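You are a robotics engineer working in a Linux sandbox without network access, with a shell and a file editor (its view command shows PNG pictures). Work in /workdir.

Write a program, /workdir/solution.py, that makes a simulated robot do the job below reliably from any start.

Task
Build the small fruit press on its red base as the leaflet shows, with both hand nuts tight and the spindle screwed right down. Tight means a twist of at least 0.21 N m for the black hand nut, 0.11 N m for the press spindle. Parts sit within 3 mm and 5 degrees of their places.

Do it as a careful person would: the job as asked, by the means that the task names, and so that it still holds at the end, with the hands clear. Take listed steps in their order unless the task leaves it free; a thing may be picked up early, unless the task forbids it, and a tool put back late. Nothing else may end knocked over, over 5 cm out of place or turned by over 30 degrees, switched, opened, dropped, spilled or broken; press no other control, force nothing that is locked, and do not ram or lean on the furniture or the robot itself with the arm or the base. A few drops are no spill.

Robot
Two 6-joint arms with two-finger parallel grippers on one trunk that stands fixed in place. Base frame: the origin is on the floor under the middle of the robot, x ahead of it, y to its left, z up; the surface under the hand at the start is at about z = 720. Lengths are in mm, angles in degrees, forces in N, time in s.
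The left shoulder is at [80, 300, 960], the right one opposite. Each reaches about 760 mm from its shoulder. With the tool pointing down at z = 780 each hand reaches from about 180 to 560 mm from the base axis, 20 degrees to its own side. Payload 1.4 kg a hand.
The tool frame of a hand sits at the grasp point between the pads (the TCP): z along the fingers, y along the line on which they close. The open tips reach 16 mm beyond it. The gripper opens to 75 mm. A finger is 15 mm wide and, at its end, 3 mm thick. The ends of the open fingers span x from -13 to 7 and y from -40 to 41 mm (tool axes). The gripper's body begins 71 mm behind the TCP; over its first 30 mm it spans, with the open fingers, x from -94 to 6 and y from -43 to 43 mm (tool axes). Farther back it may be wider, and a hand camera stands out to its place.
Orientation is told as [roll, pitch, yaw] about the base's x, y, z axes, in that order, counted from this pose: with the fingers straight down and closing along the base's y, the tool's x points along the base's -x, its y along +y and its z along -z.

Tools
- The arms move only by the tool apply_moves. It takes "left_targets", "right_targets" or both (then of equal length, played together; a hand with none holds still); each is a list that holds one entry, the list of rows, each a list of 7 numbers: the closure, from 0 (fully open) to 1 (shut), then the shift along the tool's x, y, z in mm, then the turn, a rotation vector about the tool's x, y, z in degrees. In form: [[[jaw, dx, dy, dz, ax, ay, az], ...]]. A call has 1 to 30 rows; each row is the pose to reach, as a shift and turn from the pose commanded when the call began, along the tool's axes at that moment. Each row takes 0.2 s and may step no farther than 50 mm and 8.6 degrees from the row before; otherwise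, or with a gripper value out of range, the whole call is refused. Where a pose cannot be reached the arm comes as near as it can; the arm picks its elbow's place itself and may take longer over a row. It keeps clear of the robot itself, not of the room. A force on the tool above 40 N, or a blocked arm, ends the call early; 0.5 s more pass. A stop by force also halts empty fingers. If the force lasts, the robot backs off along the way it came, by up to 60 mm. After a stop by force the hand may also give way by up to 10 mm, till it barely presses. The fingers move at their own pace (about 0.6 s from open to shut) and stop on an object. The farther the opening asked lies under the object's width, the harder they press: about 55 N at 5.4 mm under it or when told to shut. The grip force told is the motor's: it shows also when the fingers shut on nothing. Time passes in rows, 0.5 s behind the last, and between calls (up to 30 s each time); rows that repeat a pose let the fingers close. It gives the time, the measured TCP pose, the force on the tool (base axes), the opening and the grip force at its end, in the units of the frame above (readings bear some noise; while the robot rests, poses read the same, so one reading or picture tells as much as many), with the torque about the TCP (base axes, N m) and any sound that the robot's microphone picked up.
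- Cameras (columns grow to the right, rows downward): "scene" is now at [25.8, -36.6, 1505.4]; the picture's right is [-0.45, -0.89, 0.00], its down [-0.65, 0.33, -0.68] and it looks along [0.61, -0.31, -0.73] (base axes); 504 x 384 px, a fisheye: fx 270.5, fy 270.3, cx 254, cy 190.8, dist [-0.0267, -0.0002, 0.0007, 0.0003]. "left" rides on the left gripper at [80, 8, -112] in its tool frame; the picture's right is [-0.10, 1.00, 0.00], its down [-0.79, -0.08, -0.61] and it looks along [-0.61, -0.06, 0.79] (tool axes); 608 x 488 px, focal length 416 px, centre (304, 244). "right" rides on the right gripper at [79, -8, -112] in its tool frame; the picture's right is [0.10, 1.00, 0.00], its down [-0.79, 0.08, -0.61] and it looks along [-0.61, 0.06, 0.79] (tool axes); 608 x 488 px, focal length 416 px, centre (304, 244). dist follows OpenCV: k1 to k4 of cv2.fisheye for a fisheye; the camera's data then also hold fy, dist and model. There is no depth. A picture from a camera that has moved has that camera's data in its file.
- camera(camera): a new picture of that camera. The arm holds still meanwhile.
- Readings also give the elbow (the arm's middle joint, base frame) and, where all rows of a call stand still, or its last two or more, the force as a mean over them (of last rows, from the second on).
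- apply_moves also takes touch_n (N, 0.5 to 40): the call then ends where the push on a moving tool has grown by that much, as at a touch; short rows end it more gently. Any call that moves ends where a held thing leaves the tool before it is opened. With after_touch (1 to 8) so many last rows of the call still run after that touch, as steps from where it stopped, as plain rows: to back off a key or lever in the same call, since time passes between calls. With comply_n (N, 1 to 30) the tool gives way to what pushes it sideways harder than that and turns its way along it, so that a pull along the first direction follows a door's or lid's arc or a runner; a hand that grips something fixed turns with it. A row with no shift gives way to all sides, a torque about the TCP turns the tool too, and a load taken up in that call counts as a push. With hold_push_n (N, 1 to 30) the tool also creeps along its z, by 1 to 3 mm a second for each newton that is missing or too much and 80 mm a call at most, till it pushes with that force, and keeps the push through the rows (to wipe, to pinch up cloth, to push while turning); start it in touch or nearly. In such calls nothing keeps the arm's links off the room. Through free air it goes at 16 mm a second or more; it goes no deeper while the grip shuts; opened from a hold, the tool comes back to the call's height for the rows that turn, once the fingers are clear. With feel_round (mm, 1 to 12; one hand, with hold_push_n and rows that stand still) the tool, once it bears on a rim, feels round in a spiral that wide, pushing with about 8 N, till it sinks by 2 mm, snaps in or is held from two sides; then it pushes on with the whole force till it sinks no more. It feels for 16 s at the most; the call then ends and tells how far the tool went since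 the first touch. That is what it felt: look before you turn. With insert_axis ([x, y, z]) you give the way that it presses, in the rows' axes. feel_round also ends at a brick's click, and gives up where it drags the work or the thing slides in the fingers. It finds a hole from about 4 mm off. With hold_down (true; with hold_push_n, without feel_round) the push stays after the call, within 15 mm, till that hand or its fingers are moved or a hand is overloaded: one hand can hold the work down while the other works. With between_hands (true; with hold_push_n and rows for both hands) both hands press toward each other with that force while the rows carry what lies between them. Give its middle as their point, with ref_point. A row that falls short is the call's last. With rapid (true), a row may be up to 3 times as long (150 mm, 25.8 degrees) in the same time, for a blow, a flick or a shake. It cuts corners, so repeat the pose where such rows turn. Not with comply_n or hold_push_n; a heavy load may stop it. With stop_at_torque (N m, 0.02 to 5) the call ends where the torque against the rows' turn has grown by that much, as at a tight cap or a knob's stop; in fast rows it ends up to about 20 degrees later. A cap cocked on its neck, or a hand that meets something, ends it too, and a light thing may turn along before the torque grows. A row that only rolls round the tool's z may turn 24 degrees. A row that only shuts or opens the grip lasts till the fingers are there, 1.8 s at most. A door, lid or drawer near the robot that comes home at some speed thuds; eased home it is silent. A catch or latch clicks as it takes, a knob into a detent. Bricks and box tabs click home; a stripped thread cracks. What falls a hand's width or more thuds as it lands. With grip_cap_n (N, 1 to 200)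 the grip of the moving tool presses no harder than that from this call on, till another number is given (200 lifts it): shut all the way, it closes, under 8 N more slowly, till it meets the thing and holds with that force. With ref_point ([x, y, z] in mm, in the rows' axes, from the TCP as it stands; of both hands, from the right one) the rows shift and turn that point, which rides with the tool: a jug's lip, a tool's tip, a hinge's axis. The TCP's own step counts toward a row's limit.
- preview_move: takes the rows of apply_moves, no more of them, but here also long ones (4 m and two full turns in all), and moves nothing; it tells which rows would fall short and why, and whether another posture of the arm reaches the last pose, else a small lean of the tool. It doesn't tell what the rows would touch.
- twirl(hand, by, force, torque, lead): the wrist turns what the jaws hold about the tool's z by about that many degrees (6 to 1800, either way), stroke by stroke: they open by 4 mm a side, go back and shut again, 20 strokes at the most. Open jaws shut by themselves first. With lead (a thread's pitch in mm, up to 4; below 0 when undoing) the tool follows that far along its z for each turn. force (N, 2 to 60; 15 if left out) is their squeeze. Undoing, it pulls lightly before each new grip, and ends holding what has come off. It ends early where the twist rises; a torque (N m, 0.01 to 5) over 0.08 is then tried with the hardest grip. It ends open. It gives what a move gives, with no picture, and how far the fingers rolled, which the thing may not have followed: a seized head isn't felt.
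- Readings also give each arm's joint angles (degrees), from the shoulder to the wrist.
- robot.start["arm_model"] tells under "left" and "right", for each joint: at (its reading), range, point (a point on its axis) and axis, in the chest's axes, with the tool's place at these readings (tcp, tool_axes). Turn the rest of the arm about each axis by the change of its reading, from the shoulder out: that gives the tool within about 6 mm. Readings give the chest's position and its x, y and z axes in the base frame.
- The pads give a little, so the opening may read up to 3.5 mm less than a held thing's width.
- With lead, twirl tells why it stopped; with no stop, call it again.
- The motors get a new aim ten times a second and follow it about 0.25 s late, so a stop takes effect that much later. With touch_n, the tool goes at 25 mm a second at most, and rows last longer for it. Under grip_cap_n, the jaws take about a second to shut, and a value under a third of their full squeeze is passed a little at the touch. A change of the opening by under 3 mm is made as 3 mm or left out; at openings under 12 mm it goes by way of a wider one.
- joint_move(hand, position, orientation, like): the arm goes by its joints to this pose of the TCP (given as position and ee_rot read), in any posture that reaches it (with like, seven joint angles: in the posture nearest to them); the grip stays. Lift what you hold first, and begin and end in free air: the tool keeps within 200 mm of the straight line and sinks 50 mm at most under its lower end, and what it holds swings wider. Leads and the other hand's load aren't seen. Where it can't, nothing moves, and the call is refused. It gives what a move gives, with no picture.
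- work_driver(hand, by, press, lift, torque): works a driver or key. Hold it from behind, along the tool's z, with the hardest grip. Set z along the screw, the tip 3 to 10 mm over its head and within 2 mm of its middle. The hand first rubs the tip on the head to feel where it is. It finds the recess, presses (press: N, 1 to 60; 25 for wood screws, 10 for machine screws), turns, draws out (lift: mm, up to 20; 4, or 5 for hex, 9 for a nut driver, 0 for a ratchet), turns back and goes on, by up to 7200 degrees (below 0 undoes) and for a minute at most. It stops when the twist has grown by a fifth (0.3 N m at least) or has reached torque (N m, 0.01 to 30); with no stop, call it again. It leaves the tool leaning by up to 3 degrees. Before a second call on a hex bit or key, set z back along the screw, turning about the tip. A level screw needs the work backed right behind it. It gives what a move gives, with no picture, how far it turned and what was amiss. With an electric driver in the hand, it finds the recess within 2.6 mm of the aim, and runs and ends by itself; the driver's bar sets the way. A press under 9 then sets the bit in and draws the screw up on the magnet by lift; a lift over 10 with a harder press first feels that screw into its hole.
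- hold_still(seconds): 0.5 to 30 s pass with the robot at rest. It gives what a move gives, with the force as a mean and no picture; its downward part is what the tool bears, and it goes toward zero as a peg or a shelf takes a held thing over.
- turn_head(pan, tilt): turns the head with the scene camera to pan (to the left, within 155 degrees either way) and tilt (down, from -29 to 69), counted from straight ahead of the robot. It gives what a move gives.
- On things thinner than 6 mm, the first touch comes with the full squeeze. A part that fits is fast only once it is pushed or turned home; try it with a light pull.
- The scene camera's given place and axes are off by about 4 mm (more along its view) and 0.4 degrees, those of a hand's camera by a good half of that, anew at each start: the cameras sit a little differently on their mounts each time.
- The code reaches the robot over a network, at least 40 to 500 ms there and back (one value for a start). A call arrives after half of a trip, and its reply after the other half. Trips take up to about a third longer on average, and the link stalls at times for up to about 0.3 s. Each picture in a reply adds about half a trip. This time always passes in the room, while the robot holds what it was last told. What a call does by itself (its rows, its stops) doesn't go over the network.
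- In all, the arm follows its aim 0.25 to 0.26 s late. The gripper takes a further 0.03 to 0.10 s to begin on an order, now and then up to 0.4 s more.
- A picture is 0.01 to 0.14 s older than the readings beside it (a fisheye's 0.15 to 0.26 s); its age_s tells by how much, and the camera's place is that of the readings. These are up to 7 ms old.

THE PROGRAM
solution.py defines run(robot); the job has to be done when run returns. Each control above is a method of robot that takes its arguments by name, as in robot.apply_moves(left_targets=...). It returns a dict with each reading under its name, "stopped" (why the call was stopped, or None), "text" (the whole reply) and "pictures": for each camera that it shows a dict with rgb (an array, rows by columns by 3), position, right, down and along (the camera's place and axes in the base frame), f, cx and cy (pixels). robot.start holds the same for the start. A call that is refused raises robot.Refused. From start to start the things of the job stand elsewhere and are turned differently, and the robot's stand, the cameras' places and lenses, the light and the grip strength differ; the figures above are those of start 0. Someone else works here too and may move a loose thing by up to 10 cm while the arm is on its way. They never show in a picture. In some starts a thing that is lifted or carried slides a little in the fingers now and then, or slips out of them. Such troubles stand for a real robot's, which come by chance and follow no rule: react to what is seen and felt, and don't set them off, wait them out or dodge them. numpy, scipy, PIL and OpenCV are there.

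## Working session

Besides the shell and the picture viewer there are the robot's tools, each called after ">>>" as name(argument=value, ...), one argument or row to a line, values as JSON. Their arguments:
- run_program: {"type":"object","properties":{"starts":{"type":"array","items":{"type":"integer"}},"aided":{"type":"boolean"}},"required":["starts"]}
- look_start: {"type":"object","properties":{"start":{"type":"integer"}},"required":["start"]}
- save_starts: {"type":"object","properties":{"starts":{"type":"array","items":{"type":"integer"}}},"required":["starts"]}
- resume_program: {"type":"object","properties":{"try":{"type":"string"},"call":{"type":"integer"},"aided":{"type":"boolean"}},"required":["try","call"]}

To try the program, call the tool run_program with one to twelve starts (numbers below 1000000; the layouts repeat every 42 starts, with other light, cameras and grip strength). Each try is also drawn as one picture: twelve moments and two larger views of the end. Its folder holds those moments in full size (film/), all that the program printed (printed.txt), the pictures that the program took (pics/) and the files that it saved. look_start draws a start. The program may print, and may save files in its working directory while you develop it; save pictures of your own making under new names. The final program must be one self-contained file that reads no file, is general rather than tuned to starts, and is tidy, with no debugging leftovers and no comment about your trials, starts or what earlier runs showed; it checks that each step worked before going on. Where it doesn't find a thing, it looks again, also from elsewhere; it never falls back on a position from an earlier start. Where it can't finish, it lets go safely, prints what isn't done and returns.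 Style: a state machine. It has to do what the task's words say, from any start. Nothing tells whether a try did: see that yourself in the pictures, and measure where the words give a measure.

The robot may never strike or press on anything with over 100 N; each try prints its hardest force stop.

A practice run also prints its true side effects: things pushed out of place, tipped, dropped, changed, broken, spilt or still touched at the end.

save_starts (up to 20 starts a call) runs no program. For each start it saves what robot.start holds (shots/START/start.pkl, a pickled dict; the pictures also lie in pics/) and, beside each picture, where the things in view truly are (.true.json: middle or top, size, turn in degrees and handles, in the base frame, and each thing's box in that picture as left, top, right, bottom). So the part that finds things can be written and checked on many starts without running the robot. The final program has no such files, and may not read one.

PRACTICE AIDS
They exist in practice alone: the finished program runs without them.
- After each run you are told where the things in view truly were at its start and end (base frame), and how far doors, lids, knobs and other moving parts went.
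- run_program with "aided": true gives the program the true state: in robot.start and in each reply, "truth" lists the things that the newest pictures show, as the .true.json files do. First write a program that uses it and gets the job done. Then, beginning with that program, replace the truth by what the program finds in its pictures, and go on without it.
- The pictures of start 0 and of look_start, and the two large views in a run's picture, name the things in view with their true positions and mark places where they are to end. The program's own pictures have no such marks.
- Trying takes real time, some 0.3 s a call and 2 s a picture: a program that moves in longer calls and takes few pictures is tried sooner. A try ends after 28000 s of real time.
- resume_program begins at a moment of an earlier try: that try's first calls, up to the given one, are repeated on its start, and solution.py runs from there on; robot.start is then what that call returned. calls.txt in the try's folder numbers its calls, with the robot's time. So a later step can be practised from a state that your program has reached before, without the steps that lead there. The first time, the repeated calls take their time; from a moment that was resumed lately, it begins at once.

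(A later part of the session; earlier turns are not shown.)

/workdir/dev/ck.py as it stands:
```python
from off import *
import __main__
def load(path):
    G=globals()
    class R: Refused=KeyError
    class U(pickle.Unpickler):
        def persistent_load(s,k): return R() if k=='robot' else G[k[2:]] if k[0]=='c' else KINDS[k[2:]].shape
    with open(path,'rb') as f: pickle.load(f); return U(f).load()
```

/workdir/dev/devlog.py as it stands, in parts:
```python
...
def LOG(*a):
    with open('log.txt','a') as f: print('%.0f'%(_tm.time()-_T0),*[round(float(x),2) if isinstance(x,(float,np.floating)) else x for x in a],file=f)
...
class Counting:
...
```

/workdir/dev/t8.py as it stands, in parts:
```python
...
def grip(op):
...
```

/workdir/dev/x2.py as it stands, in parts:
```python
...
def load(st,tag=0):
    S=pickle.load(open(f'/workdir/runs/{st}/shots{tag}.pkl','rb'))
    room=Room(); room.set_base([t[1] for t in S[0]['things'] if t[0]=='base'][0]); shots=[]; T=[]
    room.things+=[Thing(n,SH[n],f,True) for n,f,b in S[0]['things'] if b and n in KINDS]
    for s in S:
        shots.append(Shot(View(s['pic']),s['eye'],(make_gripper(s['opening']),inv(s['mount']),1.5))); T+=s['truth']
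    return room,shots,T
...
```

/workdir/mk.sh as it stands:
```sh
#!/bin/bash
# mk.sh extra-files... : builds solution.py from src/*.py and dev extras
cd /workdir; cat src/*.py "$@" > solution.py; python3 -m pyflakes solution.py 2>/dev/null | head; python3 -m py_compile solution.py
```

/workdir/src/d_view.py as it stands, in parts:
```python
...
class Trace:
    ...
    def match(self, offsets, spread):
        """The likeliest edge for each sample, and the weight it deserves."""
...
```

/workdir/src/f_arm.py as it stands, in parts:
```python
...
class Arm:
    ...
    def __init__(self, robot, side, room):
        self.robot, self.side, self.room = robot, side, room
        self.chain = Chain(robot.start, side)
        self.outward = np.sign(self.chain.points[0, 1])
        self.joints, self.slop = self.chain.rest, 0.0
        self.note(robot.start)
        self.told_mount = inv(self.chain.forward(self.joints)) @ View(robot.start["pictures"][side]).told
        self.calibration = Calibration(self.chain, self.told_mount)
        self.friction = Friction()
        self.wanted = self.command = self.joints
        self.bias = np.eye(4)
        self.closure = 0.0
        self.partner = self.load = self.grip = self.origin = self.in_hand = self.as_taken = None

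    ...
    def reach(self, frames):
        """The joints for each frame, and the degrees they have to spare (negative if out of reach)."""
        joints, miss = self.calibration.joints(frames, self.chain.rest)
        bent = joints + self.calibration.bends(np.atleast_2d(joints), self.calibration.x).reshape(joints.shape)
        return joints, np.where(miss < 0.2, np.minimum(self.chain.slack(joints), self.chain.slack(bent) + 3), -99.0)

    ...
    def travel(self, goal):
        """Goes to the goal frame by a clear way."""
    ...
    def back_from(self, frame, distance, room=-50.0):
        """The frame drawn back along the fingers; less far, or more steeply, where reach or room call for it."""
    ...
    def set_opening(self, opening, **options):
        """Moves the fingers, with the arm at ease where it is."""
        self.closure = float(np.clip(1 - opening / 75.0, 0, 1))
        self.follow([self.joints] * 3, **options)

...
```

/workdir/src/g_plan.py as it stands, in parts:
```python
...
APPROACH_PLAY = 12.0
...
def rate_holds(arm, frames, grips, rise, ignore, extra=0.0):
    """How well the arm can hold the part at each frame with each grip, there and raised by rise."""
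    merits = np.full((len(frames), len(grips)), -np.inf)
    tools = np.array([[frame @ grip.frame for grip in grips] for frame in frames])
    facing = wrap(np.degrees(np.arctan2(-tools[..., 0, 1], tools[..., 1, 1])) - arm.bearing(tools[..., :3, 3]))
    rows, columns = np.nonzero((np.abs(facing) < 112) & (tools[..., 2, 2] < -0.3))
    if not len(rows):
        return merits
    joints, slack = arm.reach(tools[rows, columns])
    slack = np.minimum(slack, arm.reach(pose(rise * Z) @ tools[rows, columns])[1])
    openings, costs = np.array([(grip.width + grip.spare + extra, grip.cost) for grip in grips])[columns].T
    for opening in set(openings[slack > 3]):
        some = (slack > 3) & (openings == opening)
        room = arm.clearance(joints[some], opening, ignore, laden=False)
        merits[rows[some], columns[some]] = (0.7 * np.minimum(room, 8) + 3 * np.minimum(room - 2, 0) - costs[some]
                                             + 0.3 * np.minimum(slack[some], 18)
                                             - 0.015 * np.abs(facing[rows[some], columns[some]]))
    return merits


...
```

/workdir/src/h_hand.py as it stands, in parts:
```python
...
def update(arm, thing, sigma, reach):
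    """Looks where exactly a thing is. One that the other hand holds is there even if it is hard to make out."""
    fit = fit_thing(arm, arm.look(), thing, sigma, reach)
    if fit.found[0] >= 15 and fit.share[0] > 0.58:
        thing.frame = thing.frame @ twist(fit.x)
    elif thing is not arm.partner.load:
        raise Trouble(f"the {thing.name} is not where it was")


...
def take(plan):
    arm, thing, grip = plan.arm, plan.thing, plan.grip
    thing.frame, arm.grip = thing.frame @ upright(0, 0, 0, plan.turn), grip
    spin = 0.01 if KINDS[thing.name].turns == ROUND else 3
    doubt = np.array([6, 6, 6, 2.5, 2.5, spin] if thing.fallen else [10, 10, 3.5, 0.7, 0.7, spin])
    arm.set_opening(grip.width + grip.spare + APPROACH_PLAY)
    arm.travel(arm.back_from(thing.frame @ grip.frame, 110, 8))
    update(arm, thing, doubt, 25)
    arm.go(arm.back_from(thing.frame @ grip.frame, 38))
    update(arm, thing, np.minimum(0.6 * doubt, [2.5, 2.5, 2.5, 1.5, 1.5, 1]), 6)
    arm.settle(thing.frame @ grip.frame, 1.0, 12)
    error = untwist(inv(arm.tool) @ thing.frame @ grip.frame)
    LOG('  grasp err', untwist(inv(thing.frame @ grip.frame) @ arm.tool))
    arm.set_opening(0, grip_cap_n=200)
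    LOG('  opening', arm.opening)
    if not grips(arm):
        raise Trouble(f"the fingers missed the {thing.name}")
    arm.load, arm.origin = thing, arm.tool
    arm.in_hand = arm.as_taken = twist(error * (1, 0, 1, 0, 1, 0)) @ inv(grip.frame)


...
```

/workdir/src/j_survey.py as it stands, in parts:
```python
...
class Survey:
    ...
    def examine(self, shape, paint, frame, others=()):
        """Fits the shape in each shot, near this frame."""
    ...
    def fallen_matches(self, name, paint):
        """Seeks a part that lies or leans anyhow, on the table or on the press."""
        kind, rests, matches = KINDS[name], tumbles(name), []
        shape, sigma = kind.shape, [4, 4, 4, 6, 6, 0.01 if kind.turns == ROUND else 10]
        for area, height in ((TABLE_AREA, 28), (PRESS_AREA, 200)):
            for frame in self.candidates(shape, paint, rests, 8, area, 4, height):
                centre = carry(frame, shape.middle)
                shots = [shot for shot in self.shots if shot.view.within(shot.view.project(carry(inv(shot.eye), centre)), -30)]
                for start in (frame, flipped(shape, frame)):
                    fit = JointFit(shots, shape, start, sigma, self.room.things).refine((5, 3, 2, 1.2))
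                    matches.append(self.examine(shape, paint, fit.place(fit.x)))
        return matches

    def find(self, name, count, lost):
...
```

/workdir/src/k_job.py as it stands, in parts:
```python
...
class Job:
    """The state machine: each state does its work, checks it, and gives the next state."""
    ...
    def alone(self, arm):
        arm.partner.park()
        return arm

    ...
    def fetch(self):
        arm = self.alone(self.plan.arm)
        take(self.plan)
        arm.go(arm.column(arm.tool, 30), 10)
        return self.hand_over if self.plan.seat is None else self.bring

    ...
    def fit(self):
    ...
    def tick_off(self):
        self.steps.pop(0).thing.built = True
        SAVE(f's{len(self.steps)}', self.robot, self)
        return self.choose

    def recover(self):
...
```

```bash
cd /workdir && cat src/i_screw.py && cat dev/x2.py dev/x6.py dev/j2.py dev/sum.py; ls runs | tail -30; ls runs/033_start19 | head -80 | tr '\n' ' '; du -sh runs; df -h /workdir | tail -1
```

```text
# ---------------------------------------------------------------- screwing

NUT_PITCH = 1.5
NUT_TWIST = 0.42
SPINDLE_PITCH = 1.75
SPINDLE_TWIST = 0.22
THREAD_START = {"nut": 8.3, "spindle": 11.5}


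def arc(start, end):
    return start + eased(int(abs(end - start) / 7.7) + 1) * (end - start)


def swing(arm, seat, held, height, start, end, free, **options):
    """Swings the hand about the seat's axis, where a part at this height lies in it as held tells."""
    frames = [seat @ upright(0, 0, height, angle) @ inv(held) for angle in arc(start, end)]
    arm.follow(arm.path_through(frames), free, **options)


def start_thread(arm, seat, sweep):
    """Sets the load on its thread, turns it under a light push, and tries with a light pull if it has taken."""
    kind, start = KINDS[arm.load.name], THREAD_START[arm.load.name]
    opening, clear = Opening(kind.play), kind.rim + 10
    for _ in range(12):
        turns = [holding_at(arm, seat, (0, 0, start + 5, 0, 0, -angle)) for angle in np.arange(10, sweep + 1, 10)]
        sweep = max(10.0 * np.cumprod(arm.reach(np.array(turns))[1] > -2).sum(), 20)
        aim = opening.aim()
        axis = seat @ pose((*aim, 0))
        peck(arm, axis, (0, 0), kind.rim)
        height = press(arm, axis)
        LOG('  landed', aim, offset_from(arm, seat), arm.force)
        if height < start + 5:
            low = bear_on(arm, axis, [(0, 0, height - 2, 0, 0, angle) for angle in arc(0, -sweep)], -5 * Z)[2]
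            swung = axis @ upright(0, 0, 0, -sweep)
            high = creep(arm, swung, 4 * Z, 1.5 * Z, low + 6)[2]
            LOG('  turned', low, 'pulled', offset_from(arm, swung), arm.force)
            if high < low + 5:
                return
            lift_to(arm, swung, clear * Z)
            swing(arm, axis, arm.in_hand, clear, -sweep, 0, True)
        lift_to(arm, axis, clear * Z)
        opening.missed(aim)
        look_at_load(arm, arm.look())
    raise Trouble(f"the {arm.load.name} does not take its thread")


def gauge(arm, thing, seat, height):
    """Looks how high the thing stands on its thread, and how a handle is turned. Gives None if it isn't seen."""
    thing.frame = seat @ pose(height * Z)
    view = arm.look()
    arm.sight_base(view)
    placed, handle = inv(arm.eye) @ thing.frame, thing.name == "spindle"
    fit = Fit(view, [thing.shape], lambda x: [placed @ upright(*x)], [1, 1, 3, 90 if handle else 0.01], arm.screens([thing]))
    if handle:
        fit.search(14, [(0, 0, 0, yaw) for yaw in range(0, 180, 10)])
    fit.refine((4, 2.5, 1.5, 0.8, 0.6))
    LOG('  gauge', thing.name, fit.x, fit.found, fit.share, 'h', height + fit.x[2])
    SHOW(thing.name, view, fit)
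    if fit.found[0] < 15 or fit.share[0] < 0.55:
        return None
    thing.frame = thing.frame @ upright(*fit.x)
    return height + fit.x[2]


def tighten(arm, seat, held, height):
    """Turns on in small steps for as long as the nut resists. Tells if it is tight."""
    arm.set_opening(0, grip_cap_n=200)
    start = offset = yaw_of(inv(seat) @ arm.tool @ held)
    twists = [0.0]
    while offset > start - 24 and (len(twists) < 3 or twists[-1] > 0.2):
        swing(arm, seat, held, height, offset, offset - 3, False)
        offset -= 3
        twists.append(arm.moment[2])
        LOG('  twist', start - offset, start - yaw_of(inv(seat) @ arm.tool @ held), arm.moment)
        if min(twists[-2:]) > NUT_TWIST:
            return True
    return False


def run_nut_down(plan):
    """Turns a nut that has taken its thread stroke by stroke, till it is tight."""
    arm, nut, seat, grip = plan.arm, plan.thing, plan.seat, plan.grip
    held, height, middle = inv(grip.frame), nut.frame[2, 3] - seat[2, 3], -plan.sweep / 2
    arm.grip = grip
    arm.set_opening(grip.width + grip.spare)
    arm.travel(arm.back_from(seat @ upright(0, 0, height, middle) @ grip.frame, 35))
    height = gauge(arm, nut, seat, height)
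    if height is None:
        raise Trouble("the nut is not on its thread")
    arm.settle(seat @ upright(0, 0, height, middle) @ grip.frame, 1.0, 12)
    angle, tight = middle, False
    for stroke in range(1, 41):
        swing(arm, seat, held, height, angle, 0, True)
        if stroke % 4 == 0:
            height = gauge(arm, nut, seat, height) or height
        arm.set_opening(0, grip_cap_n=22)
        if not grips(arm):
            raise Trouble("the fingers missed the nut")
        try:
            swing(arm, seat, held, height, 0, -plan.sweep, False, stop_at_torque=0.25)
            resists = height < -0.5
        except Stopped:
            resists = True
        angle = yaw_of(inv(seat) @ arm.tool @ held)
        height = max(height + NUT_PITCH * angle / 360, -1)
        LOG('  stroke', stroke, angle, height, arm.moment, arm.opening)
        tight = resists and height < 2 and tighten(arm, seat, held, height)
        arm.relax()
        arm.set_opening(grip.width + grip.spare)
        angle = yaw_of(inv(seat) @ arm.tool @ held)
        if tight:
            break
    swing(arm, seat, held, height, angle, middle, True)
    arm.back_off(35)
    height = gauge(arm, nut, seat, height) or height
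    if not tight or height > 2:
        raise Trouble("the nut does not get tight")


class Crank:
    """Drives the spindle's handle round with the closed fingertips of the arm that is best placed for it."""

    RADIUS = 29.0
    TIP = np.array([-1.0, 0, 13])

    def __init__(self, arms, spindle, seat):
        self.spindle, self.seat = spindle, seat
        self.height = spindle.frame[2, 3] - seat[2, 3]
        self.lean(*max(itertools.product(arms, range(20, 45, 5)), key=self.rate))

    def lean(self, arm, tilt):
        bearing = arm.bearing(self.seat[:3, 3])
        self.arm, self.rotation = arm, heading(bearing, tilt)
        self.near = bearing + 180
        self.centre = self.seat[:3, 3] + 2 * compass(bearing) + (HANDLE - 11) * Z

    def rate(self, choice):
        self.lean(*choice)
        slack = self.arm.reach(np.array([self.frame(angle, rise, 42) for angle in range(0, 360, 45) for rise in (0, 54)]))[1]
        return min(slack.min(), 12) - 0.3 * abs(choice[1] - 30)

    def frame(self, angle, height, radius=RADIUS):
        return pose(self.centre + radius * compass(float(angle)) + height * Z - self.rotation @ self.TIP, self.rotation)

    @property
    def tip(self):
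        return carry(self.arm.tool, self.TIP)

    @property
    def angle(self):
        x, y, _ = self.tip - self.centre
        return np.degrees(np.arctan2(y, x))

    def gauge(self):
        self.arm.travel(self.frame(self.near, self.height + 36))
        self.height = gauge(self.arm, self.spindle, self.seat, self.height)
        if self.height is None:
            raise Trouble("the spindle is not on its thread")

    def holds_against_push(self):
        """Pushes the handle on, harder and harder. Tells if it stands the twist that makes it tight."""
        start = self.angle
        for force in (4, 7, 10, 12, 14):
            way = compass(self.angle - 90)
            frame = shifted(self.arm.tool, (self.centre + max(self.height, 0) * Z - self.tip) * Z)
            self.arm.bear([frame] * 6, self.TIP, np.outer(np.minimum(np.arange(4, 10) / 6, 1), force * way))
            felt = -self.arm.force @ way * np.linalg.norm((self.tip - self.seat[:3, 3])[:2]) / 1000
            LOG('  push', force, wrap(start - self.angle), self.tip - self.centre, self.arm.force, felt)
            if wrap(start - self.angle) > 22:
                return False
            if force >= 10 and felt > SPINDLE_TWIST:
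                return True
        return False

    def turn(self):
        """Cranks till the handle stands fast. Tells if it did."""
        arm, tight = self.arm, False
        angle = self.near + wrap(yaw_of(self.spindle.frame) + 80 - self.near, 180)
        arm.settle(self.frame(angle, self.height + 31, 40), 1.5)
        arm.settle(self.frame(angle, self.height, 40), 1.5, 8)
        arm.go(self.frame(angle, self.height), 8)
        while self.height > -3 and not tight:
            stride = 180 if self.height > 3.5 else 54
            arm.follow(arm.path_through([self.frame(angle - gone, max(self.height, 0))
                                         for gone in np.arange(18, stride + 1, 18)]), False)
            angle -= stride
            self.height -= SPINDLE_PITCH * stride / 360
            LOG('  crank', wrap(angle - self.near), self.height, wrap(self.angle - angle), self.tip - self.centre, arm.force)
            if wrap(self.angle - angle) > 32:
                tight = self.holds_against_push()
                angle = self.angle
                arm.go(self.frame(angle, max(self.height, 0)), 6, free=False)
        self.height = max(self.height, 0)
        for rise in (0, 36):
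            arm.go(self.frame(angle + 25, self.height + rise, 38), 8, free=False)
        return tight


from off import *
import time,core,os
WANT=['stave']*10+['hoop','plunger','cap','crossbar','nut','nut','spindle']
def load(st,tag=0):
    S=pickle.load(open(f'/workdir/runs/{st}/shots{tag}.pkl','rb'))
    room=Room(); room.set_base([t[1] for t in S[0]['things'] if t[0]=='base'][0]); shots=[]; T=[]
    room.things+=[Thing(n,SH[n],f,True) for n,f,b in S[0]['things'] if b and n in KINDS]
    for s in S:
        shots.append(Shot(View(s['pic']),s['eye'],(make_gripper(s['opening']),inv(s['mount']),1.5))); T+=s['truth']
    return room,shots,T
if __name__=='__main__':
  if 'v' in sys.argv: core.LOG=lambda *a: print(*[round(float(x),2) if isinstance(x,float) else x for x in a])
  for st in sys.argv[1].split(','):
    st,tag=(st+':0').split(':')[:2]; run,st=st.split('_')
    t0=time.time(); room,shots,T=load(f'{run}_start{st}',int(tag)); W=list(WANT)
    for t in room.things:
        if t.name in W: W.remove(t.name)
    m=Survey(room,shots,bool(os.environ.get('LOST'))).take_stock(W,os.environ.get("LOST")); E=[]; off=np.r_[(475,-58)-room.base.frame[:2,3],0]
    for t in room.things:
        if t.name in MID and not t.built:
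            TT=[q['centre']-off-carry(t.frame,MID[t.name]*Z) for q in T if KIND.get(q['name'])==t.name]; E.append(int(min(np.linalg.norm(TT,axis=1))) if TT else -1); E+=['lean%d'%lean_of(t.frame)]*int(t.fallen)
    print(st,int(time.time()-t0),m,E,flush=True)
# fallen-part search on saved shots: x6.py 033_20:1:stave ...
from x2 import *
import resource
for arg in sys.argv[1:]:
    st,tag,name=arg.split(':'); run,st=st.split('_'); t0=time.time()
    room,shots,T=load(f'{run}_start{st}',int(tag)); off=np.r_[(475,-58)-room.base.frame[:2,3],0]
    S=pickle.load(open(f'/workdir/runs/{run}_start{st}/shots{tag}.pkl','rb'))
    olds=[Thing(n,SH[n],f) for n,f,b in S[0]['things'] if n in('rack','holder')]; room.things+=olds; del S
    sv=Survey(room,shots,True); room.things[:]=[t for t in room.things if t.built]
    for t in room.things: sv.mask(t)
    sv.find_racks([t.frame for t in olds if t.name=='rack'])
    for n in APPEARANCE:
        if n==name: break
        c={'nut':2}.get(n,1)-len(room.named(n)); sv.begun=False
        if c>0: sv.find(n,c,None)
    t1=time.time(); M=sv.fallen_matches(name,APPEARANCE[name][0])
    TT={tuple(q['centre']):q['tilt'] for q in T if KIND.get(q['name'])==name}; C=np.array(list(TT) or [[0,0,0]])-off
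    print(arg,len(shots),'shots %.0f+%.0f s'%(t1-t0,time.time()-t1),resource.getrusage(0).ru_maxrss//1024,'MB; true',[(*map(int,c),t) for c,t in TT.items() if name!='stave' or t>3])
    for m in sorted(M,key=lambda m:-m.merit)[:5]:
        c=carry(m.frame,MID[name]*Z); print('    ',(c+off).astype(int),'lean %d'%lean_of(m.frame),'merit %d share %.2f'%(m.merit,m.share),'err %.0f'%np.linalg.norm(C-c,axis=1).min(),'' if sv.vacant(SH[name],m.frame) else 'overlap',flush=True)
# drop tests: a shortened job in which parts are dropped on purpose
_send=Arm.send; DROP={'armed':False,'at':None}; DICE=[None]
def send(self,commands,**o):
    if DROP['armed'] and self.load and len(commands)>6:
        DROP['armed']=False; k=int(DICE[0].integers(1,min(len(commands)-2,17))); DROP['at']=(k,1-(self.grip.width+14)/75)
        name=self.load.name
        _send(self,commands[:k+3],**o); DROP['at']=None; LOG('DROPPED',name,'row',k,'of',len(commands),self.tool[:3,3])
        self.closure=1-(self.grip.width+14)/75; self.relax(); self.set_opening(0)
    _send(self,commands,**o)
Arm.send=send
class Dropping(Counting):
    def __getattr__(s,k):
        f=Counting.__getattr__(s,k)
        def g(**kw):
            if k=='apply_moves' and DROP['at']:
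                for key in kw:
                    if key.endswith('targets'):
                        for row in kw[key][0][DROP['at'][0]:]: row[0]=DROP['at'][1]
            return f(**kw)
        return g
class Test(Job):
    todo=None
    def choose(self):
        if self.todo is None:
            self.todo=list(TODO); self.done=[]
        if not self.todo: return self.finish
        self.steps.sort(key=lambda s:s.name!=self.todo[0])
        return Job.choose(self)
    def bring(self):
        if len(self.done)==self.dropped: self.dropped+=1; DROP['armed']=True
        return Job.bring(self)
    dropped=0
    def after_placing(self):
        return self.tick_off if self.step.name in THREAD_START else self.check
    def tick_off(self):
        if self.step.name in THREAD_START: self.step.thing.frame=self.step.seat@pose(THREAD_START[self.step.name]*Z)
        self.done.append((self.todo.pop(0),'ok',len(self.troubles))); LOG('DONE',self.done[-1]); self.troubles=self.troubles[:0]+['']*9
        return Job.tick_off(self)
    def give_up(self):
        if not self.todo: return Job.give_up(self)
        LOG('GIVEUP',self.troubles[-3:])
        for arm in self.arms:
            try: self.unload(arm)
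            except Trouble as t: LOG('unload',t)
        name=self.todo.pop(0); self.done.append((name,'FAIL',self.troubles[-1])); self.troubles=['']*9; self.dropped=len(self.done); DROP['armed']=False
        self.steps.pop(0); self.room.things[:]=[t for t in self.room.things]
        for t in self.room.loose(name):
            if t.fallen: t.built=True; t.name='junk'
        skip={'plunger':['cap'],'crossbar':['nut','spindle']}.get(name,[]); self.todo=[n for n in self.todo if n not in skip]; self.room.clutter=0
        return self.choose
TODO=['stave','stave','plunger','cap','crossbar','nut','spindle']
def run(robot):
    DICE[0]=np.random.default_rng(int(sum(robot.start['left_position'])*10+sum(robot.start['right_wrist_force'])*100)%100000)
    job=Test(Dropping(robot)); job.run(job.find_base); DUMP('looks.pkl',LOOKS); print([d[:2] for d in job.done]); LOG('END',job.done)
import sys,re,glob
for run in sys.argv[1:]:
  for f in sorted(glob.glob(f'/workdir/runs/{run}*/log.txt'),key=lambda s:(len(s),s)):
    out=[];cur=None
    for l in open(f):
        w=l.split()
        if len(w)<2: continue
        if w[1]=='MOVE':
            cur=dict(n=w[2][:3] if w[2]!='stave' else ('W' if '31' in w[5] else 'T'),a=w[3][0],t=w[6].strip(')')+'R'*('False' in l),k=0,x='');out.append(cur)
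        elif cur is None: continue
        elif w[1] in('rock','peck','landed'): cur['k']+=1
        elif w[1]=='SLID': cur['x']+='s'
        elif w[1]=='TROUBLE': cur['x']+='D' if ('left the tool' in l or 'has lost' in l) else '!'
        elif w[1]=='REGRIP': cur['x']+='r'
    print(f.split('/')[-2],' '.join(f"{c['n']}{c['a']}{c['t']}:{c['k']}{c['x'][:6]}" for c in out[:26]))
030_start15
030_start4
030_start5
030_start6
030_start7
030_start8
030_start9
031_start16
031_start17
031_start18
032_start19
032_start20
032_start21
032_start22
032_start23
032_start24
032_start25
032_start26
032_start27
032_start28
032_start29
032_start30
033_start19
033_start20
033_start21
033_start22
033_start23
033_start24
033_start25
033_start26
cal.pkl calls.txt f001_stave.jpg f002_stave.jpg f003_stave.jpg f004_stave.jpg f005_stave.jpg f006_stave.jpg f007_load.jpg f008_load.jpg f009_stave.jpg f010_stave.jpg f011_load.jpg f012_stave.jpg f013_plunger.jpg f014_plunger.jpg f015_plunger.jpg f016_plunger.jpg f017_load.jpg f018_load.jpg f019_plunger.jpg f020_cap.jpg f021_cap.jpg f022_cap.jpg f023_cap.jpg f024_crossbar.jpg f025_crossbar.jpg f026_crossbar.jpg f027_crossbar.jpg f028_load.jpg f029_crossbar.jpg f030_crossbar.jpg f031_nut.jpg f032_nut.jpg f033_nut.jpg f034_nut.jpg f035_nut.jpg f036_nut.jpg f037_nut.jpg f038_load.jpg f039_spindle.jpg f040_spindle.jpg film film.png log.txt looks.pkl pics printed.txt s11.pkl s12.pkl s14.pkl s15.pkl shots.pkl solution.py 4.0G	runs
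/dev/vda        252G  5.6G   76G   7% /
```

```bash
cd /workdir && cat > dev/split.py <<'E'
import pickle,glob,sys,os
for f in glob.glob('/workdir/runs/03[1-3]*/shots.pkl'):
    try: S=pickle.load(open(f,'rb'))
    except Exception as e: print(f,e); continue
    for t in {s['tag'] for s in S}: pickle.dump([s for s in S if s['tag']==t],open(f.replace('shots.pkl','shots%s.pkl'%t),'wb'))
    os.remove(f)
E
python3 dev/split.py; ls runs/03[123]*/shots*.pkl | wc -l; cd dev; (timeout 500 python3 x2.py 032_19,032_23,032_29 &  timeout 500 python3 x6.py 033_20:1:stave 033_19:18:cap ; wait)
```

```text
130
19 19 [] [0, 0, 0, 0, 0, 0, 0, 0, 0, 0, 1, 1, 0, 1, 0, -1, 0]
23 19 [] [1, 1, 0, 0, 0, 0, 1, 0, 0, 1, 0, 0, 1, 0, 1, -1, 1]
29 19 [] [0, 0, 0, 0, 0, 0, 0, 1, 1, 1, 1, 1, 1, 2, 2, -1, 1]
033_20:1:stave 14 shots 36+46 s 251 MB; true [(584, 1, 735, 90)]
     [434  95 753] lean 89 merit 90 share 0.66 err 47 
     [435  95 753] lean 90 merit 71 share 0.65 err 47 
     [476 174 723] lean 95 merit 70 share 0.66 err 69 
     [475  95 753] lean 90 merit 56 share 0.63 err 47 
     [ 483 -199  739] lean 95 merit 35 share 0.62 err 66 
033_19:18:cap 14 shots 29+27 s 357 MB; true [(419, 76, 735, 89)]
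     [418  75 733] lean 90 merit 230 share 0.79 err 1 
     [621 -36 730] lean 133 merit 91 share 0.67 err 232 
     [555 212 736] lean 15 merit 49 share 0.65 err 194 overlap
     [479 -80 859] lean 89 merit 41 share 0.65 err 209 
     [619 -34 733] lean 47 merit 32 share 0.61 err 229 
```

```bash
cd /workdir/dev; (timeout 570 python3 x6.py 033_19:1:stave 033_19:16:stave 033_19:17:plunger 033_19:23:crossbar 033_19:24:nut 033_19:28:spindle 031_16:1:stave 031_18:1:stave > a1.txt 2>&1 &  timeout 570 python3 x6.py 033_20:4:stave 033_20:7:plunger 033_20:10:cap 033_20:28:crossbar 033_20:31:nut 033_20:34:spindle 032_26:1:plunger 033_20:3:stave > a2.txt 2>&1 ; wait); cat a1.txt a2.txt | cut -c1-170 | awk '/shots/{n=0} n++<4'
```

```text
033_19:1:stave 14 shots 37+46 s 253 MB; true [(642, -77, 726, 90)]
     [642 -76 724] lean 89 merit 858 share 0.94 err 1 
     [642 -76 724] lean 89 merit 750 share 0.90 err 1 
     [ 665 -106  732] lean 84 merit 268 share 0.73 err 39 
033_19:16:stave 14 shots 39+40 s 354 MB; true [(419, 189, 733, 91), (642, -77, 726, 90)]
     [642 -76 724] lean 89 merit 509 share 0.93 err 1 
     [418 189 731] lean 90 merit 500 share 0.95 err 1 
     [642 -76 724] lean 88 merit 423 share 0.88 err 2 
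033_19:17:plunger 11 shots 22+30 s 408 MB; true [(614, -368, 789, 0)]
     [ 614 -366  788] lean 0 merit 888 share 0.93 err 2 
     [ 610 -365  795] lean 174 merit -28 share 0.55 err 8 
     [360 -19 782] lean 102 merit -55 share 0.49 err 432 
033_19:23:crossbar 14 shots 22+58 s 472 MB; true [(330, -58, 729, 0)]
     [330 -58 727] lean 0 merit 1030 share 0.97 err 2 
     [330 -58 728] lean 179 merit 436 share 0.97 err 1 
     [ 326 -106  728] lean 179 merit 131 share 0.71 err 48 
033_19:24:nut 14 shots 24+30 s 491 MB; true [(430, 225, 736, 0), (505, 76, 747, 25)]
     [505  76 745] lean 25 merit 397 share 0.88 err 2 
     [505  76 745] lean 24 merit 392 share 0.87 err 2 
     [429 225 736] lean 1 merit 380 share 0.91 err 1 
033_19:28:spindle 14 shots 22+41 s 491 MB; true []
     [488 111 745] lean 39 merit 58 share 0.63 err 898 
     [440   3 750] lean 152 merit 54 share 0.71 err 870 overlap
     [438   8 749] lean 150 merit 30 share 0.64 err 868 overlap
031_16:1:stave 8 shots 18+28 s 491 MB; true [(358, -186, 743, 72)]
     [ 358 -185  740] lean 107 merit 142 share 0.87 err 3 
     [ 357 -185  740] lean 107 merit 140 share 0.87 err 2 
     [ 358 -185  740] lean 71 merit 138 share 0.84 err 3 
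031_18:1:stave 8 shots 20+25 s 491 MB; true [(489, -63, 764, 105)]
     [489 -63 763] lean 105 merit 345 share 0.90 err 1 
     [489 -63 763] lean 105 merit 345 share 0.90 err 1 
     [489 -63 763] lean 105 merit 343 share 0.90 err 1 
033_20:4:stave 14 shots 35+43 s 252 MB; true [(464, -81, 767, 74), (584, 1, 735, 90)]
     [464 -80 765] lean 73 merit 753 share 0.89 err 2 
     [464 -80 765] lean 104 merit 675 share 0.88 err 2 
     [621 -90 761] lean 136 merit 81 share 0.63 err 103 
033_20:7:plunger 14 shots 26+38 s 357 MB; true [(525, -306, 802, 21)]
     [ 524 -305  802] lean 20 merit 593 share 0.81 err 1 
     [ 524 -307  809] lean 160 merit 65 share 0.64 err 8 
     [393 142 760] lean 101 merit -104 share 0.44 err 470 
033_20:10:cap 14 shots 32+22 s 434 MB; true [(283, 178, 735, 89)]
     [283 178 733] lean 87 merit 282 share 0.88 err 2 
     [283 178 733] lean 91 merit 235 share 0.84 err 2 
     [572  33 741] lean 123 merit 40 share 0.65 err 324 
033_20:28:crossbar 14 shots 20+53 s 450 MB; true [(326, 8, 729, 0)]
     [326   8 727] lean 0 merit 1121 share 0.98 err 2 
     [326   8 727] lean 179 merit 487 share 0.95 err 1 
     [ 237 -212  755] lean 54 merit -229 share 0.30 err 239 
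033_20:31:nut 14 shots 25+23 s 464 MB; true [(373, 267, 741, 90), (416, 248, 736, 0)]
     [417 248 734] lean 1 merit 377 share 0.86 err 2 
     [420 -16 768] lean 41 merit -17 share 0.56 err 267 
     [403  -2 772] lean 41 merit -26 share 0.56 err 254 
033_20:34:spindle 14 shots 28+38 s 464 MB; true []
     [466 106 749] lean 121 merit 288 share 0.74 err 890 
     [434   1 750] lean 151 merit -20 share 0.48 err 867 overlap
     [434   1 750] lean 151 merit -34 share 0.42 err 867 overlap
032_26:1:plunger 8 shots 15+19 s 464 MB; true [(617, -248, 802, 21)]
     [ 615 -248  802] lean 20 merit 308 share 0.86 err 2 
     [ 616 -248  809] lean 162 merit 31 share 0.62 err 8 
     [ 662 -182  768] lean 89 merit -69 share 0.47 err 86 
033_20:3:stave 8 shots 19+31 s 464 MB; true [(584, 1, 735, 90)]
     [565  20 756] lean 90 merit 79 share 0.66 err 35 
     [406 169 750] lean 80 merit 70 share 0.74 err 48 
     [402 170 751] lean 94 merit 68 share 0.77 err 49 
```

```bash
cd /workdir; for d in 031_start17 032_start19 032_start23 032_start29 032_start30; do echo $d $(tail -1 runs/$d/log.txt | cut -c1-150) calls $(wc -l < runs/$d/calls.txt) pics $(ls runs/$d/pics/*.png | wc -l); done; grep STATE runs/032_start19/log.txt | awk '{if(p!=""){T[p]+=$1-t; S[p]+=$5-s}; p=$3; t=$1; s=$5} END{for(k in T) print k,T[k],S[k]}'; python3 dev/sum.py 032 | grep -E "start(19|23|29|30)"
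```

```text
031_start17 2662 END 0 ["the left arm can't reach there", "the left arm can't reach there", "the left arm can't reach there", "the left arm can't reach there"] calls 861 pics 129
032_start19 3203 END 0 [] calls 899 pics 128
032_start23 3177 END 0 ['the spindle is not where it was'] calls 847 pics 133
032_start29 3246 END 0 ['the stave is not where it was', 'the stave is not where it was', 'the left arm was stopped: stopped in row 10 (left hand): the held thing calls 901 pics 152
032_start30 3428 END 0 ["the left arm can't reach there", "the left arm can't reach there", "the left arm can't reach there"] calls 892 pics 130
calibrate 148 139.5
survey 135 36.8
check 19 0
fit 507 347.2
let_go 93 81.7
choose 23 0
find_base 4 3.9
screw_nut 576 606.4
bring 378 202.9
fetch 1226 383.1
tick_off 0 0
screw_spindle 91 76.9
032_start19 Wr25:1 Wr35:1 Tl40:3s Wr5:1 Wl25:1 Wr30:2 Wr30:1 Tr10:1 Tr25:1 Tl25:1 hoor15:1 plur20:1 capl30:1 cror35:1 nutl40:1 nutr40:1 spil40:3
032_start23 Wr25:1 Wr30:1 Wr40:1 Wr5:1 Wl25:1s Wr25:1 Wr30:1 Tr10:1 Wl20:1 Tl25:1 hoor15:1 plur20:1 capl25:2 cror30:1s nutl35:1 nutl50:1 spil35:0! spil35:1
032_start29 Wr25:1 Wr30:2 Wr40:1 Wr5:1 Wl25:1 Wr25:0! Wr25:0! Wr25:1 Wr30:1 Tr10:1 Tr25:1 Tl25:1 hoor15:1 plur20:1 capr30:1 cror25:2 nutl35:0D nutl35:1 nutr35:1 spil35:1
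032_start30 Wr25:1 Wr30:1 Tl40:1 Wr5:1 Wl25:1 Wr25:1 Wr30:1 Tr10:1 Tr25:1 Tl25:1 hoor15:1 plur20:1 capl25:1 cror30:1 nutl35:1 nutl50:1 spil35:1s!!!r spil35:2
```

```bash
cd /workdir; grep -n "STATE fetch" runs/032_start19/log.txt | head -12 | tail -9; awk 'NR>=118 && NR<=175' runs/032_start19/log.txt | cut -c1-140 | head -5; n=$(grep -n "STATE fetch" runs/032_start19/log.txt | sed -n 4p | cut -d: -f1); sed -n "$n,+32p" runs/032_start19/log.txt | cut -c1-150; awk '{d=$1-t; if($1 ~ /^[0-9]+$/){ if(d>25) print d, substr($0,1,100); t=$1}}' runs/032_start19/log.txt
```

```text
319:617 STATE fetch t 380.5 call 192
361:701 STATE fetch t 433.5 call 222
398:777 STATE fetch t 483.7 call 250
446:878 STATE fetch t 550.3 call 291
486:951 STATE fetch t 595.7 call 320
527:1018 STATE fetch t 643.6 call 350
568:1084 STATE fetch t 686.5 call 378
610:1172 STATE fetch t 741.4 call 411
648:1273 STATE fetch t 799.0 call 437
149   find nut
157    exam [499.2  236.07 726.  ] 0.0 139 158 0.82 0.99
158    exam [436.7  223.57 726.  ] 0.0 128 145 0.82 1.0
158    exam [ 684.2  -303.93  720.  ] 0.0 149 248 0.57 0.59
159    exam [606.7  201.07 726.  ] 0.0 101 226 0.42 0.78
617 STATE fetch t 380.5 call 192
617   route 6 4.33 [11.3 45. ]
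625   route 1 7.7 [45.   32.59]
629   fit stave [ 0.96  0.11 -1.63 -0.08 -0.16  0.14] [76] [1.]
      -> f018
632   fit stave [-0.14 -0.94  0.01 -0.05 -0.01 -0.01] [63] [0.98]
      -> f019
633   grasp err [ 0.82 -0.43 -0.9   0.06  0.25 -0.09]
635   opening 30.2
639   lifted [ 453.17 -247.42  864.18] 30.2 [-0.2  0.3 -1.3]
639 STATE bring t 400.6 call 201
640   route 16 5.67 [27.87 25.94]
650   HELD [ 0.04 -0.61  3.38] 1 est 0.54 op 30.2
652   load stave [-1.37  0.11 -1.03 -0.18  0.33  0.03] [53] [1.] op 30.2
      -> f020
652   base right [-0.2  -0.11 -0.3   0.01 -0.02  0.03] [385] [0.96]
652   hover [  2.29   0.47 115.9    0.05  -0.18   0.11]
665   HELD [ 0.17 -1.14  1.61] 1 est 0.13 op 30.2
666   load stave [-1.23  0.17 -1.19 -0.22  0.34  0.03] [53] [1.] op 30.2
      -> f021
666   base right [-0.01  0.31  0.36  0.05  0.03  0.05] [301] [0.91]
666   hover [-1.19  1.17 35.4   0.2  -0.01 -0.14]
666 STATE fit t 413.1 call 207
673   start [ 0.37 -5.99 31.13 -5.03 -0.13 -0.03]
678    creep [ 1.23  1.99 16.84] [ 2.2 -1.1  1.6]
680    creep [ 1.44  2.12 11.9 ] [10.2  2.4  0.7]
683    creep [ 1.04  2.11 11.24] [ 5.1 -0.6  3. ]
685   righted [1.65 4.02 1.39 0.31 0.16 0.31]
688    creep [ 2.33 -0.02 -2.24] [1.7 0.6 4.7]
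690    creep [ 1.95 -0.14 -2.43] [2.5 1.9 5.3]
692    creep [ 1.59 -0.22 -2.53] [-6.3 -3.1  2.7]
692   rock 0 [ 1.59 -0.22 -2.53 -0.68 -0.32  0.13] [-6.3 -3.1  2.7]
692 STATE let_go t 428.9 call 218
26 107    exam [ 494.2  -246.43  720.  ] 0.0 1167 1344 0.86 0.99
358 1648   fit plunger [ 0.23  0.92 -0.92  0.06  0.09  0.  ] [126] [0.93]
492 2140   grasp err [-0.88 -0.3  -0.82  0.16 -0.21 -0.1 ]
```

```bash
cd /workdir; python3 - <<'E'
import re
def sub(f,a,b,n=1):
    s=open(f).read(); assert s.count(a)>=1,(f,a); open(f,'w').write(s.replace(a,b,n))
sub('src/f_arm.py',"""        self.closure = 0.0
        self.partner""","""        self.closure, self.snags = 0.0, []
        self.partner""")
sub('src/g_plan.py','''    """How well the arm can hold the part at each frame with each grip, there and raised by rise."""''',
'''    """How well the arm can hold the part at each frame with each grip, there and raised by rise.

    Postures like those in which it has lately failed count less.
    """''')
sub('src/g_plan.py',"""    for opening in set(openings[slack > 3]):""","""    for snag in arm.snags:
        costs += 15 * np.exp(-((joints - snag) ** 2).sum(1) / 600)
    for opening in set(openings[slack > 3]):""")
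sub('src/k_job.py',"""        arm = self.alone(self.plan.arm)
        take(self.plan)
""","""        arm = self.alone(self.plan.arm)
        take(self.plan)
""")
sub('src/h_hand.py',"""    arm.set_opening(grip.width + grip.spare + APPROACH_PLAY)
    arm.travel(arm.back_from(thing.frame @ grip.frame, 110, 8))
""","""    arm.snags.append(arm.reach(thing.frame @ grip.frame)[0])
    arm.set_opening(grip.width + grip.spare + APPROACH_PLAY)
    arm.travel(arm.back_from(thing.frame @ grip.frame, 110, 8))
""")
sub('src/h_hand.py',"""    arm.load, arm.origin = thing, arm.tool
""","""    arm.snags.pop()
    arm.load, arm.origin = thing, arm.tool
""")
sub('src/k_job.py',"""        self.steps.pop(0).thing.built = True
""","""        self.steps.pop(0).thing.built = True
        for arm in self.arms:
            arm.snags.clear()
""")
sub('src/h_hand.py',"""    elif thing is not arm.partner.load:
""","""    elif fit.expected[0] >= 20 and thing is not arm.partner.load:
""")
sub('src/h_hand.py','''    """Looks where exactly a thing is. One that the other hand holds is there even if it is hard to make out."""''',
'''    """Looks where exactly a thing is. One that is hidden, or held by the other hand, need not be made out."""''')
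sub('src/j_survey.py',"""                    matches.append(self.examine(shape, paint, fit.place(fit.x)))
        return matches
""","""                    matches.append(self.examine(shape, paint, fit.place(fit.x)))
        return [match for match in matches if match.share > 0.72 and match.merit > 110]
""")
E
grep -n "fit stave" runs/032_start29/log.txt | awk '$NF+0<2' | sed -n 1,60p | grep -E "\[0\.[0-6]" | cut -c1-140; grep -n -B3 -A3 "TROUBLE" runs/032_start29/log.txt | cut -c1-200 | head -70
```

```text
379:694   fit stave [-0.79  0.29 -6.85 -0.04 -0.04  0.12] [35] [0.65]
516:793   fit stave [-2.77  0.01 -3.99  0.05 -0.03 -0.79] [31] [0.56]
378-690   route 1 1.13 [45.   30.08]
379-694   fit stave [-0.79  0.29 -6.85 -0.04 -0.04  0.12] [35] [0.65]
380-      -> f026
381:694 TROUBLE the stave is not where it was
382-694 STATE recover t 420.1 call 227
383-695 STATE survey t 421.4 call 228
384-696   route 1 1.17 [32.1 45. ]
--
515-790   route 1 11.27 [45.   30.02]
516-793   fit stave [-2.77  0.01 -3.99  0.05 -0.03 -0.79] [31] [0.56]
517-      -> f027
518:793 TROUBLE the stave is not where it was
519-793 STATE recover t 483.7 call 251
520-794 STATE survey t 485.0 call 252
521-795   route 1 1.3 [30.73 45.  ]
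--
1017-2398   opening 28.8
1018-2401   TEXT 537 stopped in row 10 (left hand): the held thing left the tool; the commanded pose is now the measured one
1019-2401 STOP stopped in row 10 (left hand): the held thing left the tool; the commanded pose is now the measured one []
1020:2401 TROUBLE the left arm was stopped: stopped in row 10 (left hand): the held thing left the tool; the commanded pose is now the measured one
1021-2401 STATE recover t 1014.2 call 537
1022-2402 STATE survey t 1015.4 call 538
1023-2404   route 1 6.54 [37.24 45.  ]
```

```bash
cd /workdir; cat src/d_view.py; python3 - <<'E'
import glob,re
for f in sorted(glob.glob('/workdir/runs/03[0-2]*/calls.txt')):
    pass
E
```

```text
# ---------------------------------------------------------------- finding shapes in pictures

EDGE_STRENGTH = 0.035
BINS = 16


class View:
    """One picture with its lens."""

    def __init__(self, picture):
        self.rgb = cv2.GaussianBlur(np.asarray(picture["rgb"], np.float32), (0, 0), 0.6)
        self.height, self.width = self.rgb.shape[:2]
        self.focal = np.array([picture["f"], picture.get("fy", picture["f"])])
        self.centre = np.array([picture["cx"], picture["cy"]]) - 0.5
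        self.bend = picture["dist"] if picture.get("model") == "fisheye" else None
        axes = np.array([picture[key] for key in ("right", "down", "along")], float).T
        self.told = pose(picture["position"], Rotation.from_matrix(axes).as_matrix())
        self.floor = 0.2 * float(self.rgb.mean())
        self.maps = {}

    def project(self, points):
        flat = points[..., :2] / np.maximum(points[..., 2:], 1.0)
        if self.bend is not None:
            r = np.maximum(np.linalg.norm(flat, axis=-1, keepdims=True), 1e-9)
            angle = np.arctan(r)
            flat = flat / r * angle * (1 + sum(k * angle ** (2 * i + 2) for i, k in enumerate(self.bend)))
        return flat * self.focal + self.centre

    def within(self, pixels, border=3):
        return ((pixels > border) & (pixels < (self.width - 1 - border, self.height - 1 - border))).all(-1)

    def colours(self, pixels):
        pixels = np.asarray(pixels, np.float32)
        grid = pixels.reshape(len(pixels), -1, 2)
        found = cv2.remap(self.rgb, grid, None, cv2.INTER_LINEAR, borderMode=cv2.BORDER_REPLICATE)
        return found.reshape(pixels.shape[:-1] + (3,))

    def edges(self, c, s, tint=ANY):
        """How much each pixel looks like an edge of this tint whose normal is (c, s)."""
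        if "slopes" not in self.maps:
            level = cv2.GaussianBlur(self.rgb.mean(2), (0, 0), 2)[..., None] + self.floor
            self.maps["slopes"] = [cv2.Sobel(self.rgb, cv2.CV_32F, 1 - i, i) / 8 / level for i in (0, 1)]
        gx, gy = self.maps["slopes"]
        across, along = gx * c + gy * s, gy * c - gx * s
        if tint.any():
            across, along = across @ tint.astype(np.float32), np.abs(along @ tint.astype(np.float32))
        else:
            across, along = np.linalg.norm(across, axis=2), np.linalg.norm(along, axis=2)
        clean = np.maximum(across - 1.5 * along, 0)
        return clean / (clean + 2 * EDGE_STRENGTH)

    def edge_map(self, tint, sector):
        key = (tuple(tint), sector if tint.any() else sector % (BINS // 2))
        if key not in self.maps:
            normal = compass(sector * 360.0 / BINS)[:2].astype(np.float32)
            self.maps[key] = cv2.GaussianBlur(self.edges(*normal, tint), (0, 0), 1.0)
        return self.maps[key]


class Trace:
    """The visible edge samples of a shape in a view.

    The shape's frame and those of the screens, (shape, frame, margin), are in the camera's frame.
    """

    def __init__(self, view, shape, frame, screens=(), border=3):
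        self.view = view
        eye = inv(frame)[:3, 3]
        points, sides = shape.seen_from(eye)
        placed = carry(frame, points)
        pixels = view.project(placed)
        along = view.project(carry(frame, points + 0.5 * shape.tangents)) - pixels
        scale = 0.5 * view.focal[0] / np.linalg.norm(placed, axis=1)
        keep = (placed[:, 2] > 20) & view.within(pixels, border) & (np.linalg.norm(along, axis=1) > 0.2 * scale)
        keep[keep] = shape.cover(points[keep], eye) == 0
        for screen, where, margin in screens:
            back = inv(where)
            keep[keep] = screen.cover(carry(back, placed[keep]), back[:3, 3], margin) == 0
        normals = unit(along)[:, ::-1] * (1, -1)
        own = view.project(carry(frame, points + 0.5 * sides)) - pixels
        normals *= np.where((own * normals).sum(1) < 0, -1, 1)[:, None]
        self.points, self.pixels, self.normals = points[keep], pixels[keep], normals[keep]
        self.tints = shape.tints[keep]

    def offsets(self, frame):
        """How far each sample moves along its normal when the shape goes to this frame."""
        return ((self.view.project(carry(frame, self.points)) - self.pixels) * self.normals).sum(1)

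    def scan(self, reach):
        """Finds the edges that cross each sample's normal."""
        steps = np.arange(-np.ceil(reach) - 1.0, np.ceil(reach) + 1.01, 0.5)
        if not len(self.points):
            self.places = self.strengths = np.zeros((0, 1))
            return
        line = self.pixels[:, None] + steps[:, None] * self.normals[:, None]
        beside = (self.normals[:, ::-1] * (1, -1))[:, None]
        profile = sum(self.view.colours(line + k * beside) for k in (-1.5, -0.5, 0.5, 1.5)) / 4
        slope = profile[:, 2:] - profile[:, :-2]
        slope[:, 1:-1] = (slope[:, :-2] + 2 * slope[:, 1:-1] + slope[:, 2:]) / 4
        signed = self.tints.any(1)[:, None]
        slope = np.where(signed, (slope * self.tints[:, None]).sum(2), np.linalg.norm(slope, axis=2))
        before, here, after = slope[:, :-2], slope[:, 1:-1], slope[:, 2:]
        peak = (here > before) & (here >= after) & (here > 0)
        self.places = steps[2:-2] + 0.25 * (before - after) / np.minimum(before - 2 * here + after, -1e-6) * peak
        self.strengths = peak * here / (profile[:, 2:-2].mean(2) + self.view.floor)

    def match(self, offsets, spread):
        """The likeliest edge for each sample, and the weight it deserves."""
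        merit = self.strengths / (self.strengths + 4 * EDGE_STRENGTH)
        best = (merit * np.exp(-0.5 * ((self.places - offsets[:, None]) / spread) ** 2)).argmax(1)
        rows = np.arange(len(best))
        places, strengths = self.places[rows, best], self.strengths[rows, best]
        weights = np.clip(strengths / EDGE_STRENGTH - 0.4, 0, 1)
        return places, weights * np.maximum(1 - ((places - offsets) / (2.5 * spread)) ** 2, 0) ** 2

    def votes(self, reach):
        """The mean edge response for every shift of the samples by up to reach pixels."""
        total = np.zeros((2 * reach + 1, 2 * reach + 1), np.float32)
        sectors = np.round(np.arctan2(self.normals[:, 1], self.normals[:, 0]) * BINS / (2 * np.pi)).astype(int)
        for (u, v), tint, sector in zip(np.round(self.pixels).astype(int), self.tints, sectors % BINS):
            left, top = max(u - reach, 0), max(v - reach, 0)
            part = self.view.edge_map(tint, sector)[top:max(v + reach + 1, 0), left:max(u + reach + 1, 0)]
            left, top = left - u + reach, top - v + reach
            total[top:top + part.shape[0], left:left + part.shape[1]] += part
        return total / max(len(self.pixels), 1)


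class Fit:
    """Adjusts parameters, under a Gaussian prior about zero, till shapes lie on a view's edges.

    scene(parameters) gives the shapes' frames in the camera's frame; the shapes hide each other.
    """

    def __init__(self, view, shapes, scene, sigma, screens=(), start=None):
        self.view, self.shapes, self.scene, self.screens = view, shapes, scene, list(screens)
        self.sigma = np.asarray(sigma, float)
        self.x = np.zeros(len(self.sigma)) if start is None else np.array(start, float)
        self.covariance = np.diag(self.sigma ** 2)
        self.found = self.expected = np.zeros(len(shapes))

    def traces(self, border=3):
        frames = self.scene(self.x)
        bodies = [(shape, frame, -0.25) for shape, frame in zip(self.shapes, frames)]
        return [Trace(self.view, shape, frame, bodies[:i] + bodies[i + 1:] + self.screens, border)
                for i, (shape, frame, _) in enumerate(bodies)]

    def slopes(self, measure):
        here = measure(self.x)
        return here, np.array([(measure(self.x + 0.01 * e) - here) / 0.01 for e in np.eye(len(self.x))]).T

    def step(self, slopes, misses, weights):
        normal = slopes.T @ (slopes * weights[:, None]) + np.diag(self.sigma ** -2)
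        self.covariance = np.linalg.inv(normal)
        self.x = self.x + self.covariance @ (slopes.T @ (weights * misses) - self.x / self.sigma ** 2)

    def search(self, reach, starts=None, which=0):
        """Slides one shape over the picture from each start and moves it to the best place."""
        best = (-1.0, self.x, None, None)
        for start in [self.x] if starts is None else starts:
            self.x = np.array(start, float)
            trace = self.traces()[which]
            if len(trace.points) >= 8:
                votes = trace.votes(reach)
                v, u = np.unravel_index(votes.argmax(), votes.shape)
                if votes[v, u] > best[0]:
                    best = (float(votes[v, u]), self.x, trace, np.array([u, v]) - reach)
        score, self.x, trace, shift = best
        if trace is not None:
            goal = (trace.pixels + shift).ravel()
            for _ in range(3):
                here, slopes = self.slopes(
                    lambda x: self.view.project(carry(self.scene(x)[which], trace.points)).ravel())
                self.step(slopes, goal - here, np.full(len(goal), 10.0 / len(goal)))
        return score

    def refine(self, spreads=(3.0, 1.5, 0.8, 0.6)):
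        for spread in spreads:
            traces = self.traces()
            for trace in traces:
                trace.scan(2.5 * spread + 1)

            def measure(x):
                return np.concatenate([t.offsets(frame) for t, frame in zip(traces, self.scene(x))])

            for _ in range(4):
                pairs = [t.match(t.offsets(frame), spread) for t, frame in zip(traces, self.scene(self.x))]
                places, weights = (np.concatenate(column) for column in zip(*pairs))
                here, slopes = self.slopes(measure)
                self.step(slopes, places - here, weights / (2 * spread) ** 2)
        self.found = np.array([(weights > 0.3).sum() for _, weights in pairs])
        self.expected = np.array([len(weights) for _, weights in pairs])
        return self

    @property
    def share(self):
        """For each shape, the part of its visible samples that lie on edges."""
        return self.found / np.maximum(self.expected, 1)
```

```bash
cd /workdir; python3 - <<'E'
s=open('dev/j1.py').read()
s=s.replace("def run(robot):\n    job=Job(Counting(robot))","""_recover=Job.recover
def recover(self):
    if _tm.time()-_T0>4000 or len(self.troubles)>7: LOG('CAP'); return self.give_up
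    return _recover(self)
Job.recover=recover
def run(robot):
    job=Job(Counting(robot))""")
open('dev/j1.py','w').write(s)
E
./mk.sh dev/devlog.py dev/j1.py; cp -r src dev/src_034; cd dev; timeout 300 python3 z4.py 2>&1 | tail -8 | cut -c1-200; cd ..
```

```text
    return best_of(best_plan(arm, thing, rate_picks(arm, thing), *rate(arm)) for arm in arms)
                                         ~~~~~~~~~~^^^^^^^^^^^^
  File "/workdir/src/g_plan.py", line 103, in rate_picks
    return rate_holds(arm, spun(thing.frame, kind.turns), kind.grips, kind.lift, [thing], APPROACH_PLAY)
  File "/workdir/src/g_plan.py", line 77, in rate_holds
    for snag in arm.snags:
                ^^^^^^^^^
AttributeError: 'Arm' object has no attribute 'snags'
```

```bash
cd /workdir; cat dev/ck.py; echo "Arm.snags=[]" >> dev/ck.py; cd dev; timeout 300 python3 z4.py 2>&1 | tail -8 | cut -c1-200; cd ..; grep -c snags solution.py; tail -8 solution.py | cut -c1-160
```

```text
from off import *
import __main__
def load(path):
    G=globals()
    class R: Refused=KeyError
    class U(pickle.Unpickler):
        def persistent_load(s,k): return R() if k=='robot' else G[k[2:]] if k[0]=='c' else KINDS[k[2:]].shape
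    with open(path,'rb') as f: pickle.load(f); return U(f).load()
0 s
[[   1.      0.02    0.    477.8 ]
 [  -0.02    1.      0.   -245.83]
 [   0.      0.      1.    746.  ]
 [   0.      0.      0.      1.  ]]
   send left 2 clear 45.0
   send right 2 clear 12.1
<bound method Job.regrip of <core.Job object at 0x7f97bb5ef770>>
5
    if missing: LOG('  TRUE',sorted(set(brief([t for t in T if KIND.get(t['name']) in missing]))))
_recover=Job.recover
def recover(self):
    if _tm.time()-_T0>4000 or len(self.troubles)>7: LOG('CAP'); return self.give_up
    return _recover(self)
Job.recover=recover
def run(robot):
    job=Job(Counting(robot)); job.run(job.find_base); DUMP('looks.pkl',LOOKS); print('left',len(job.steps),'troubles',len(job.troubles)); LOG('END',len(job.step
```

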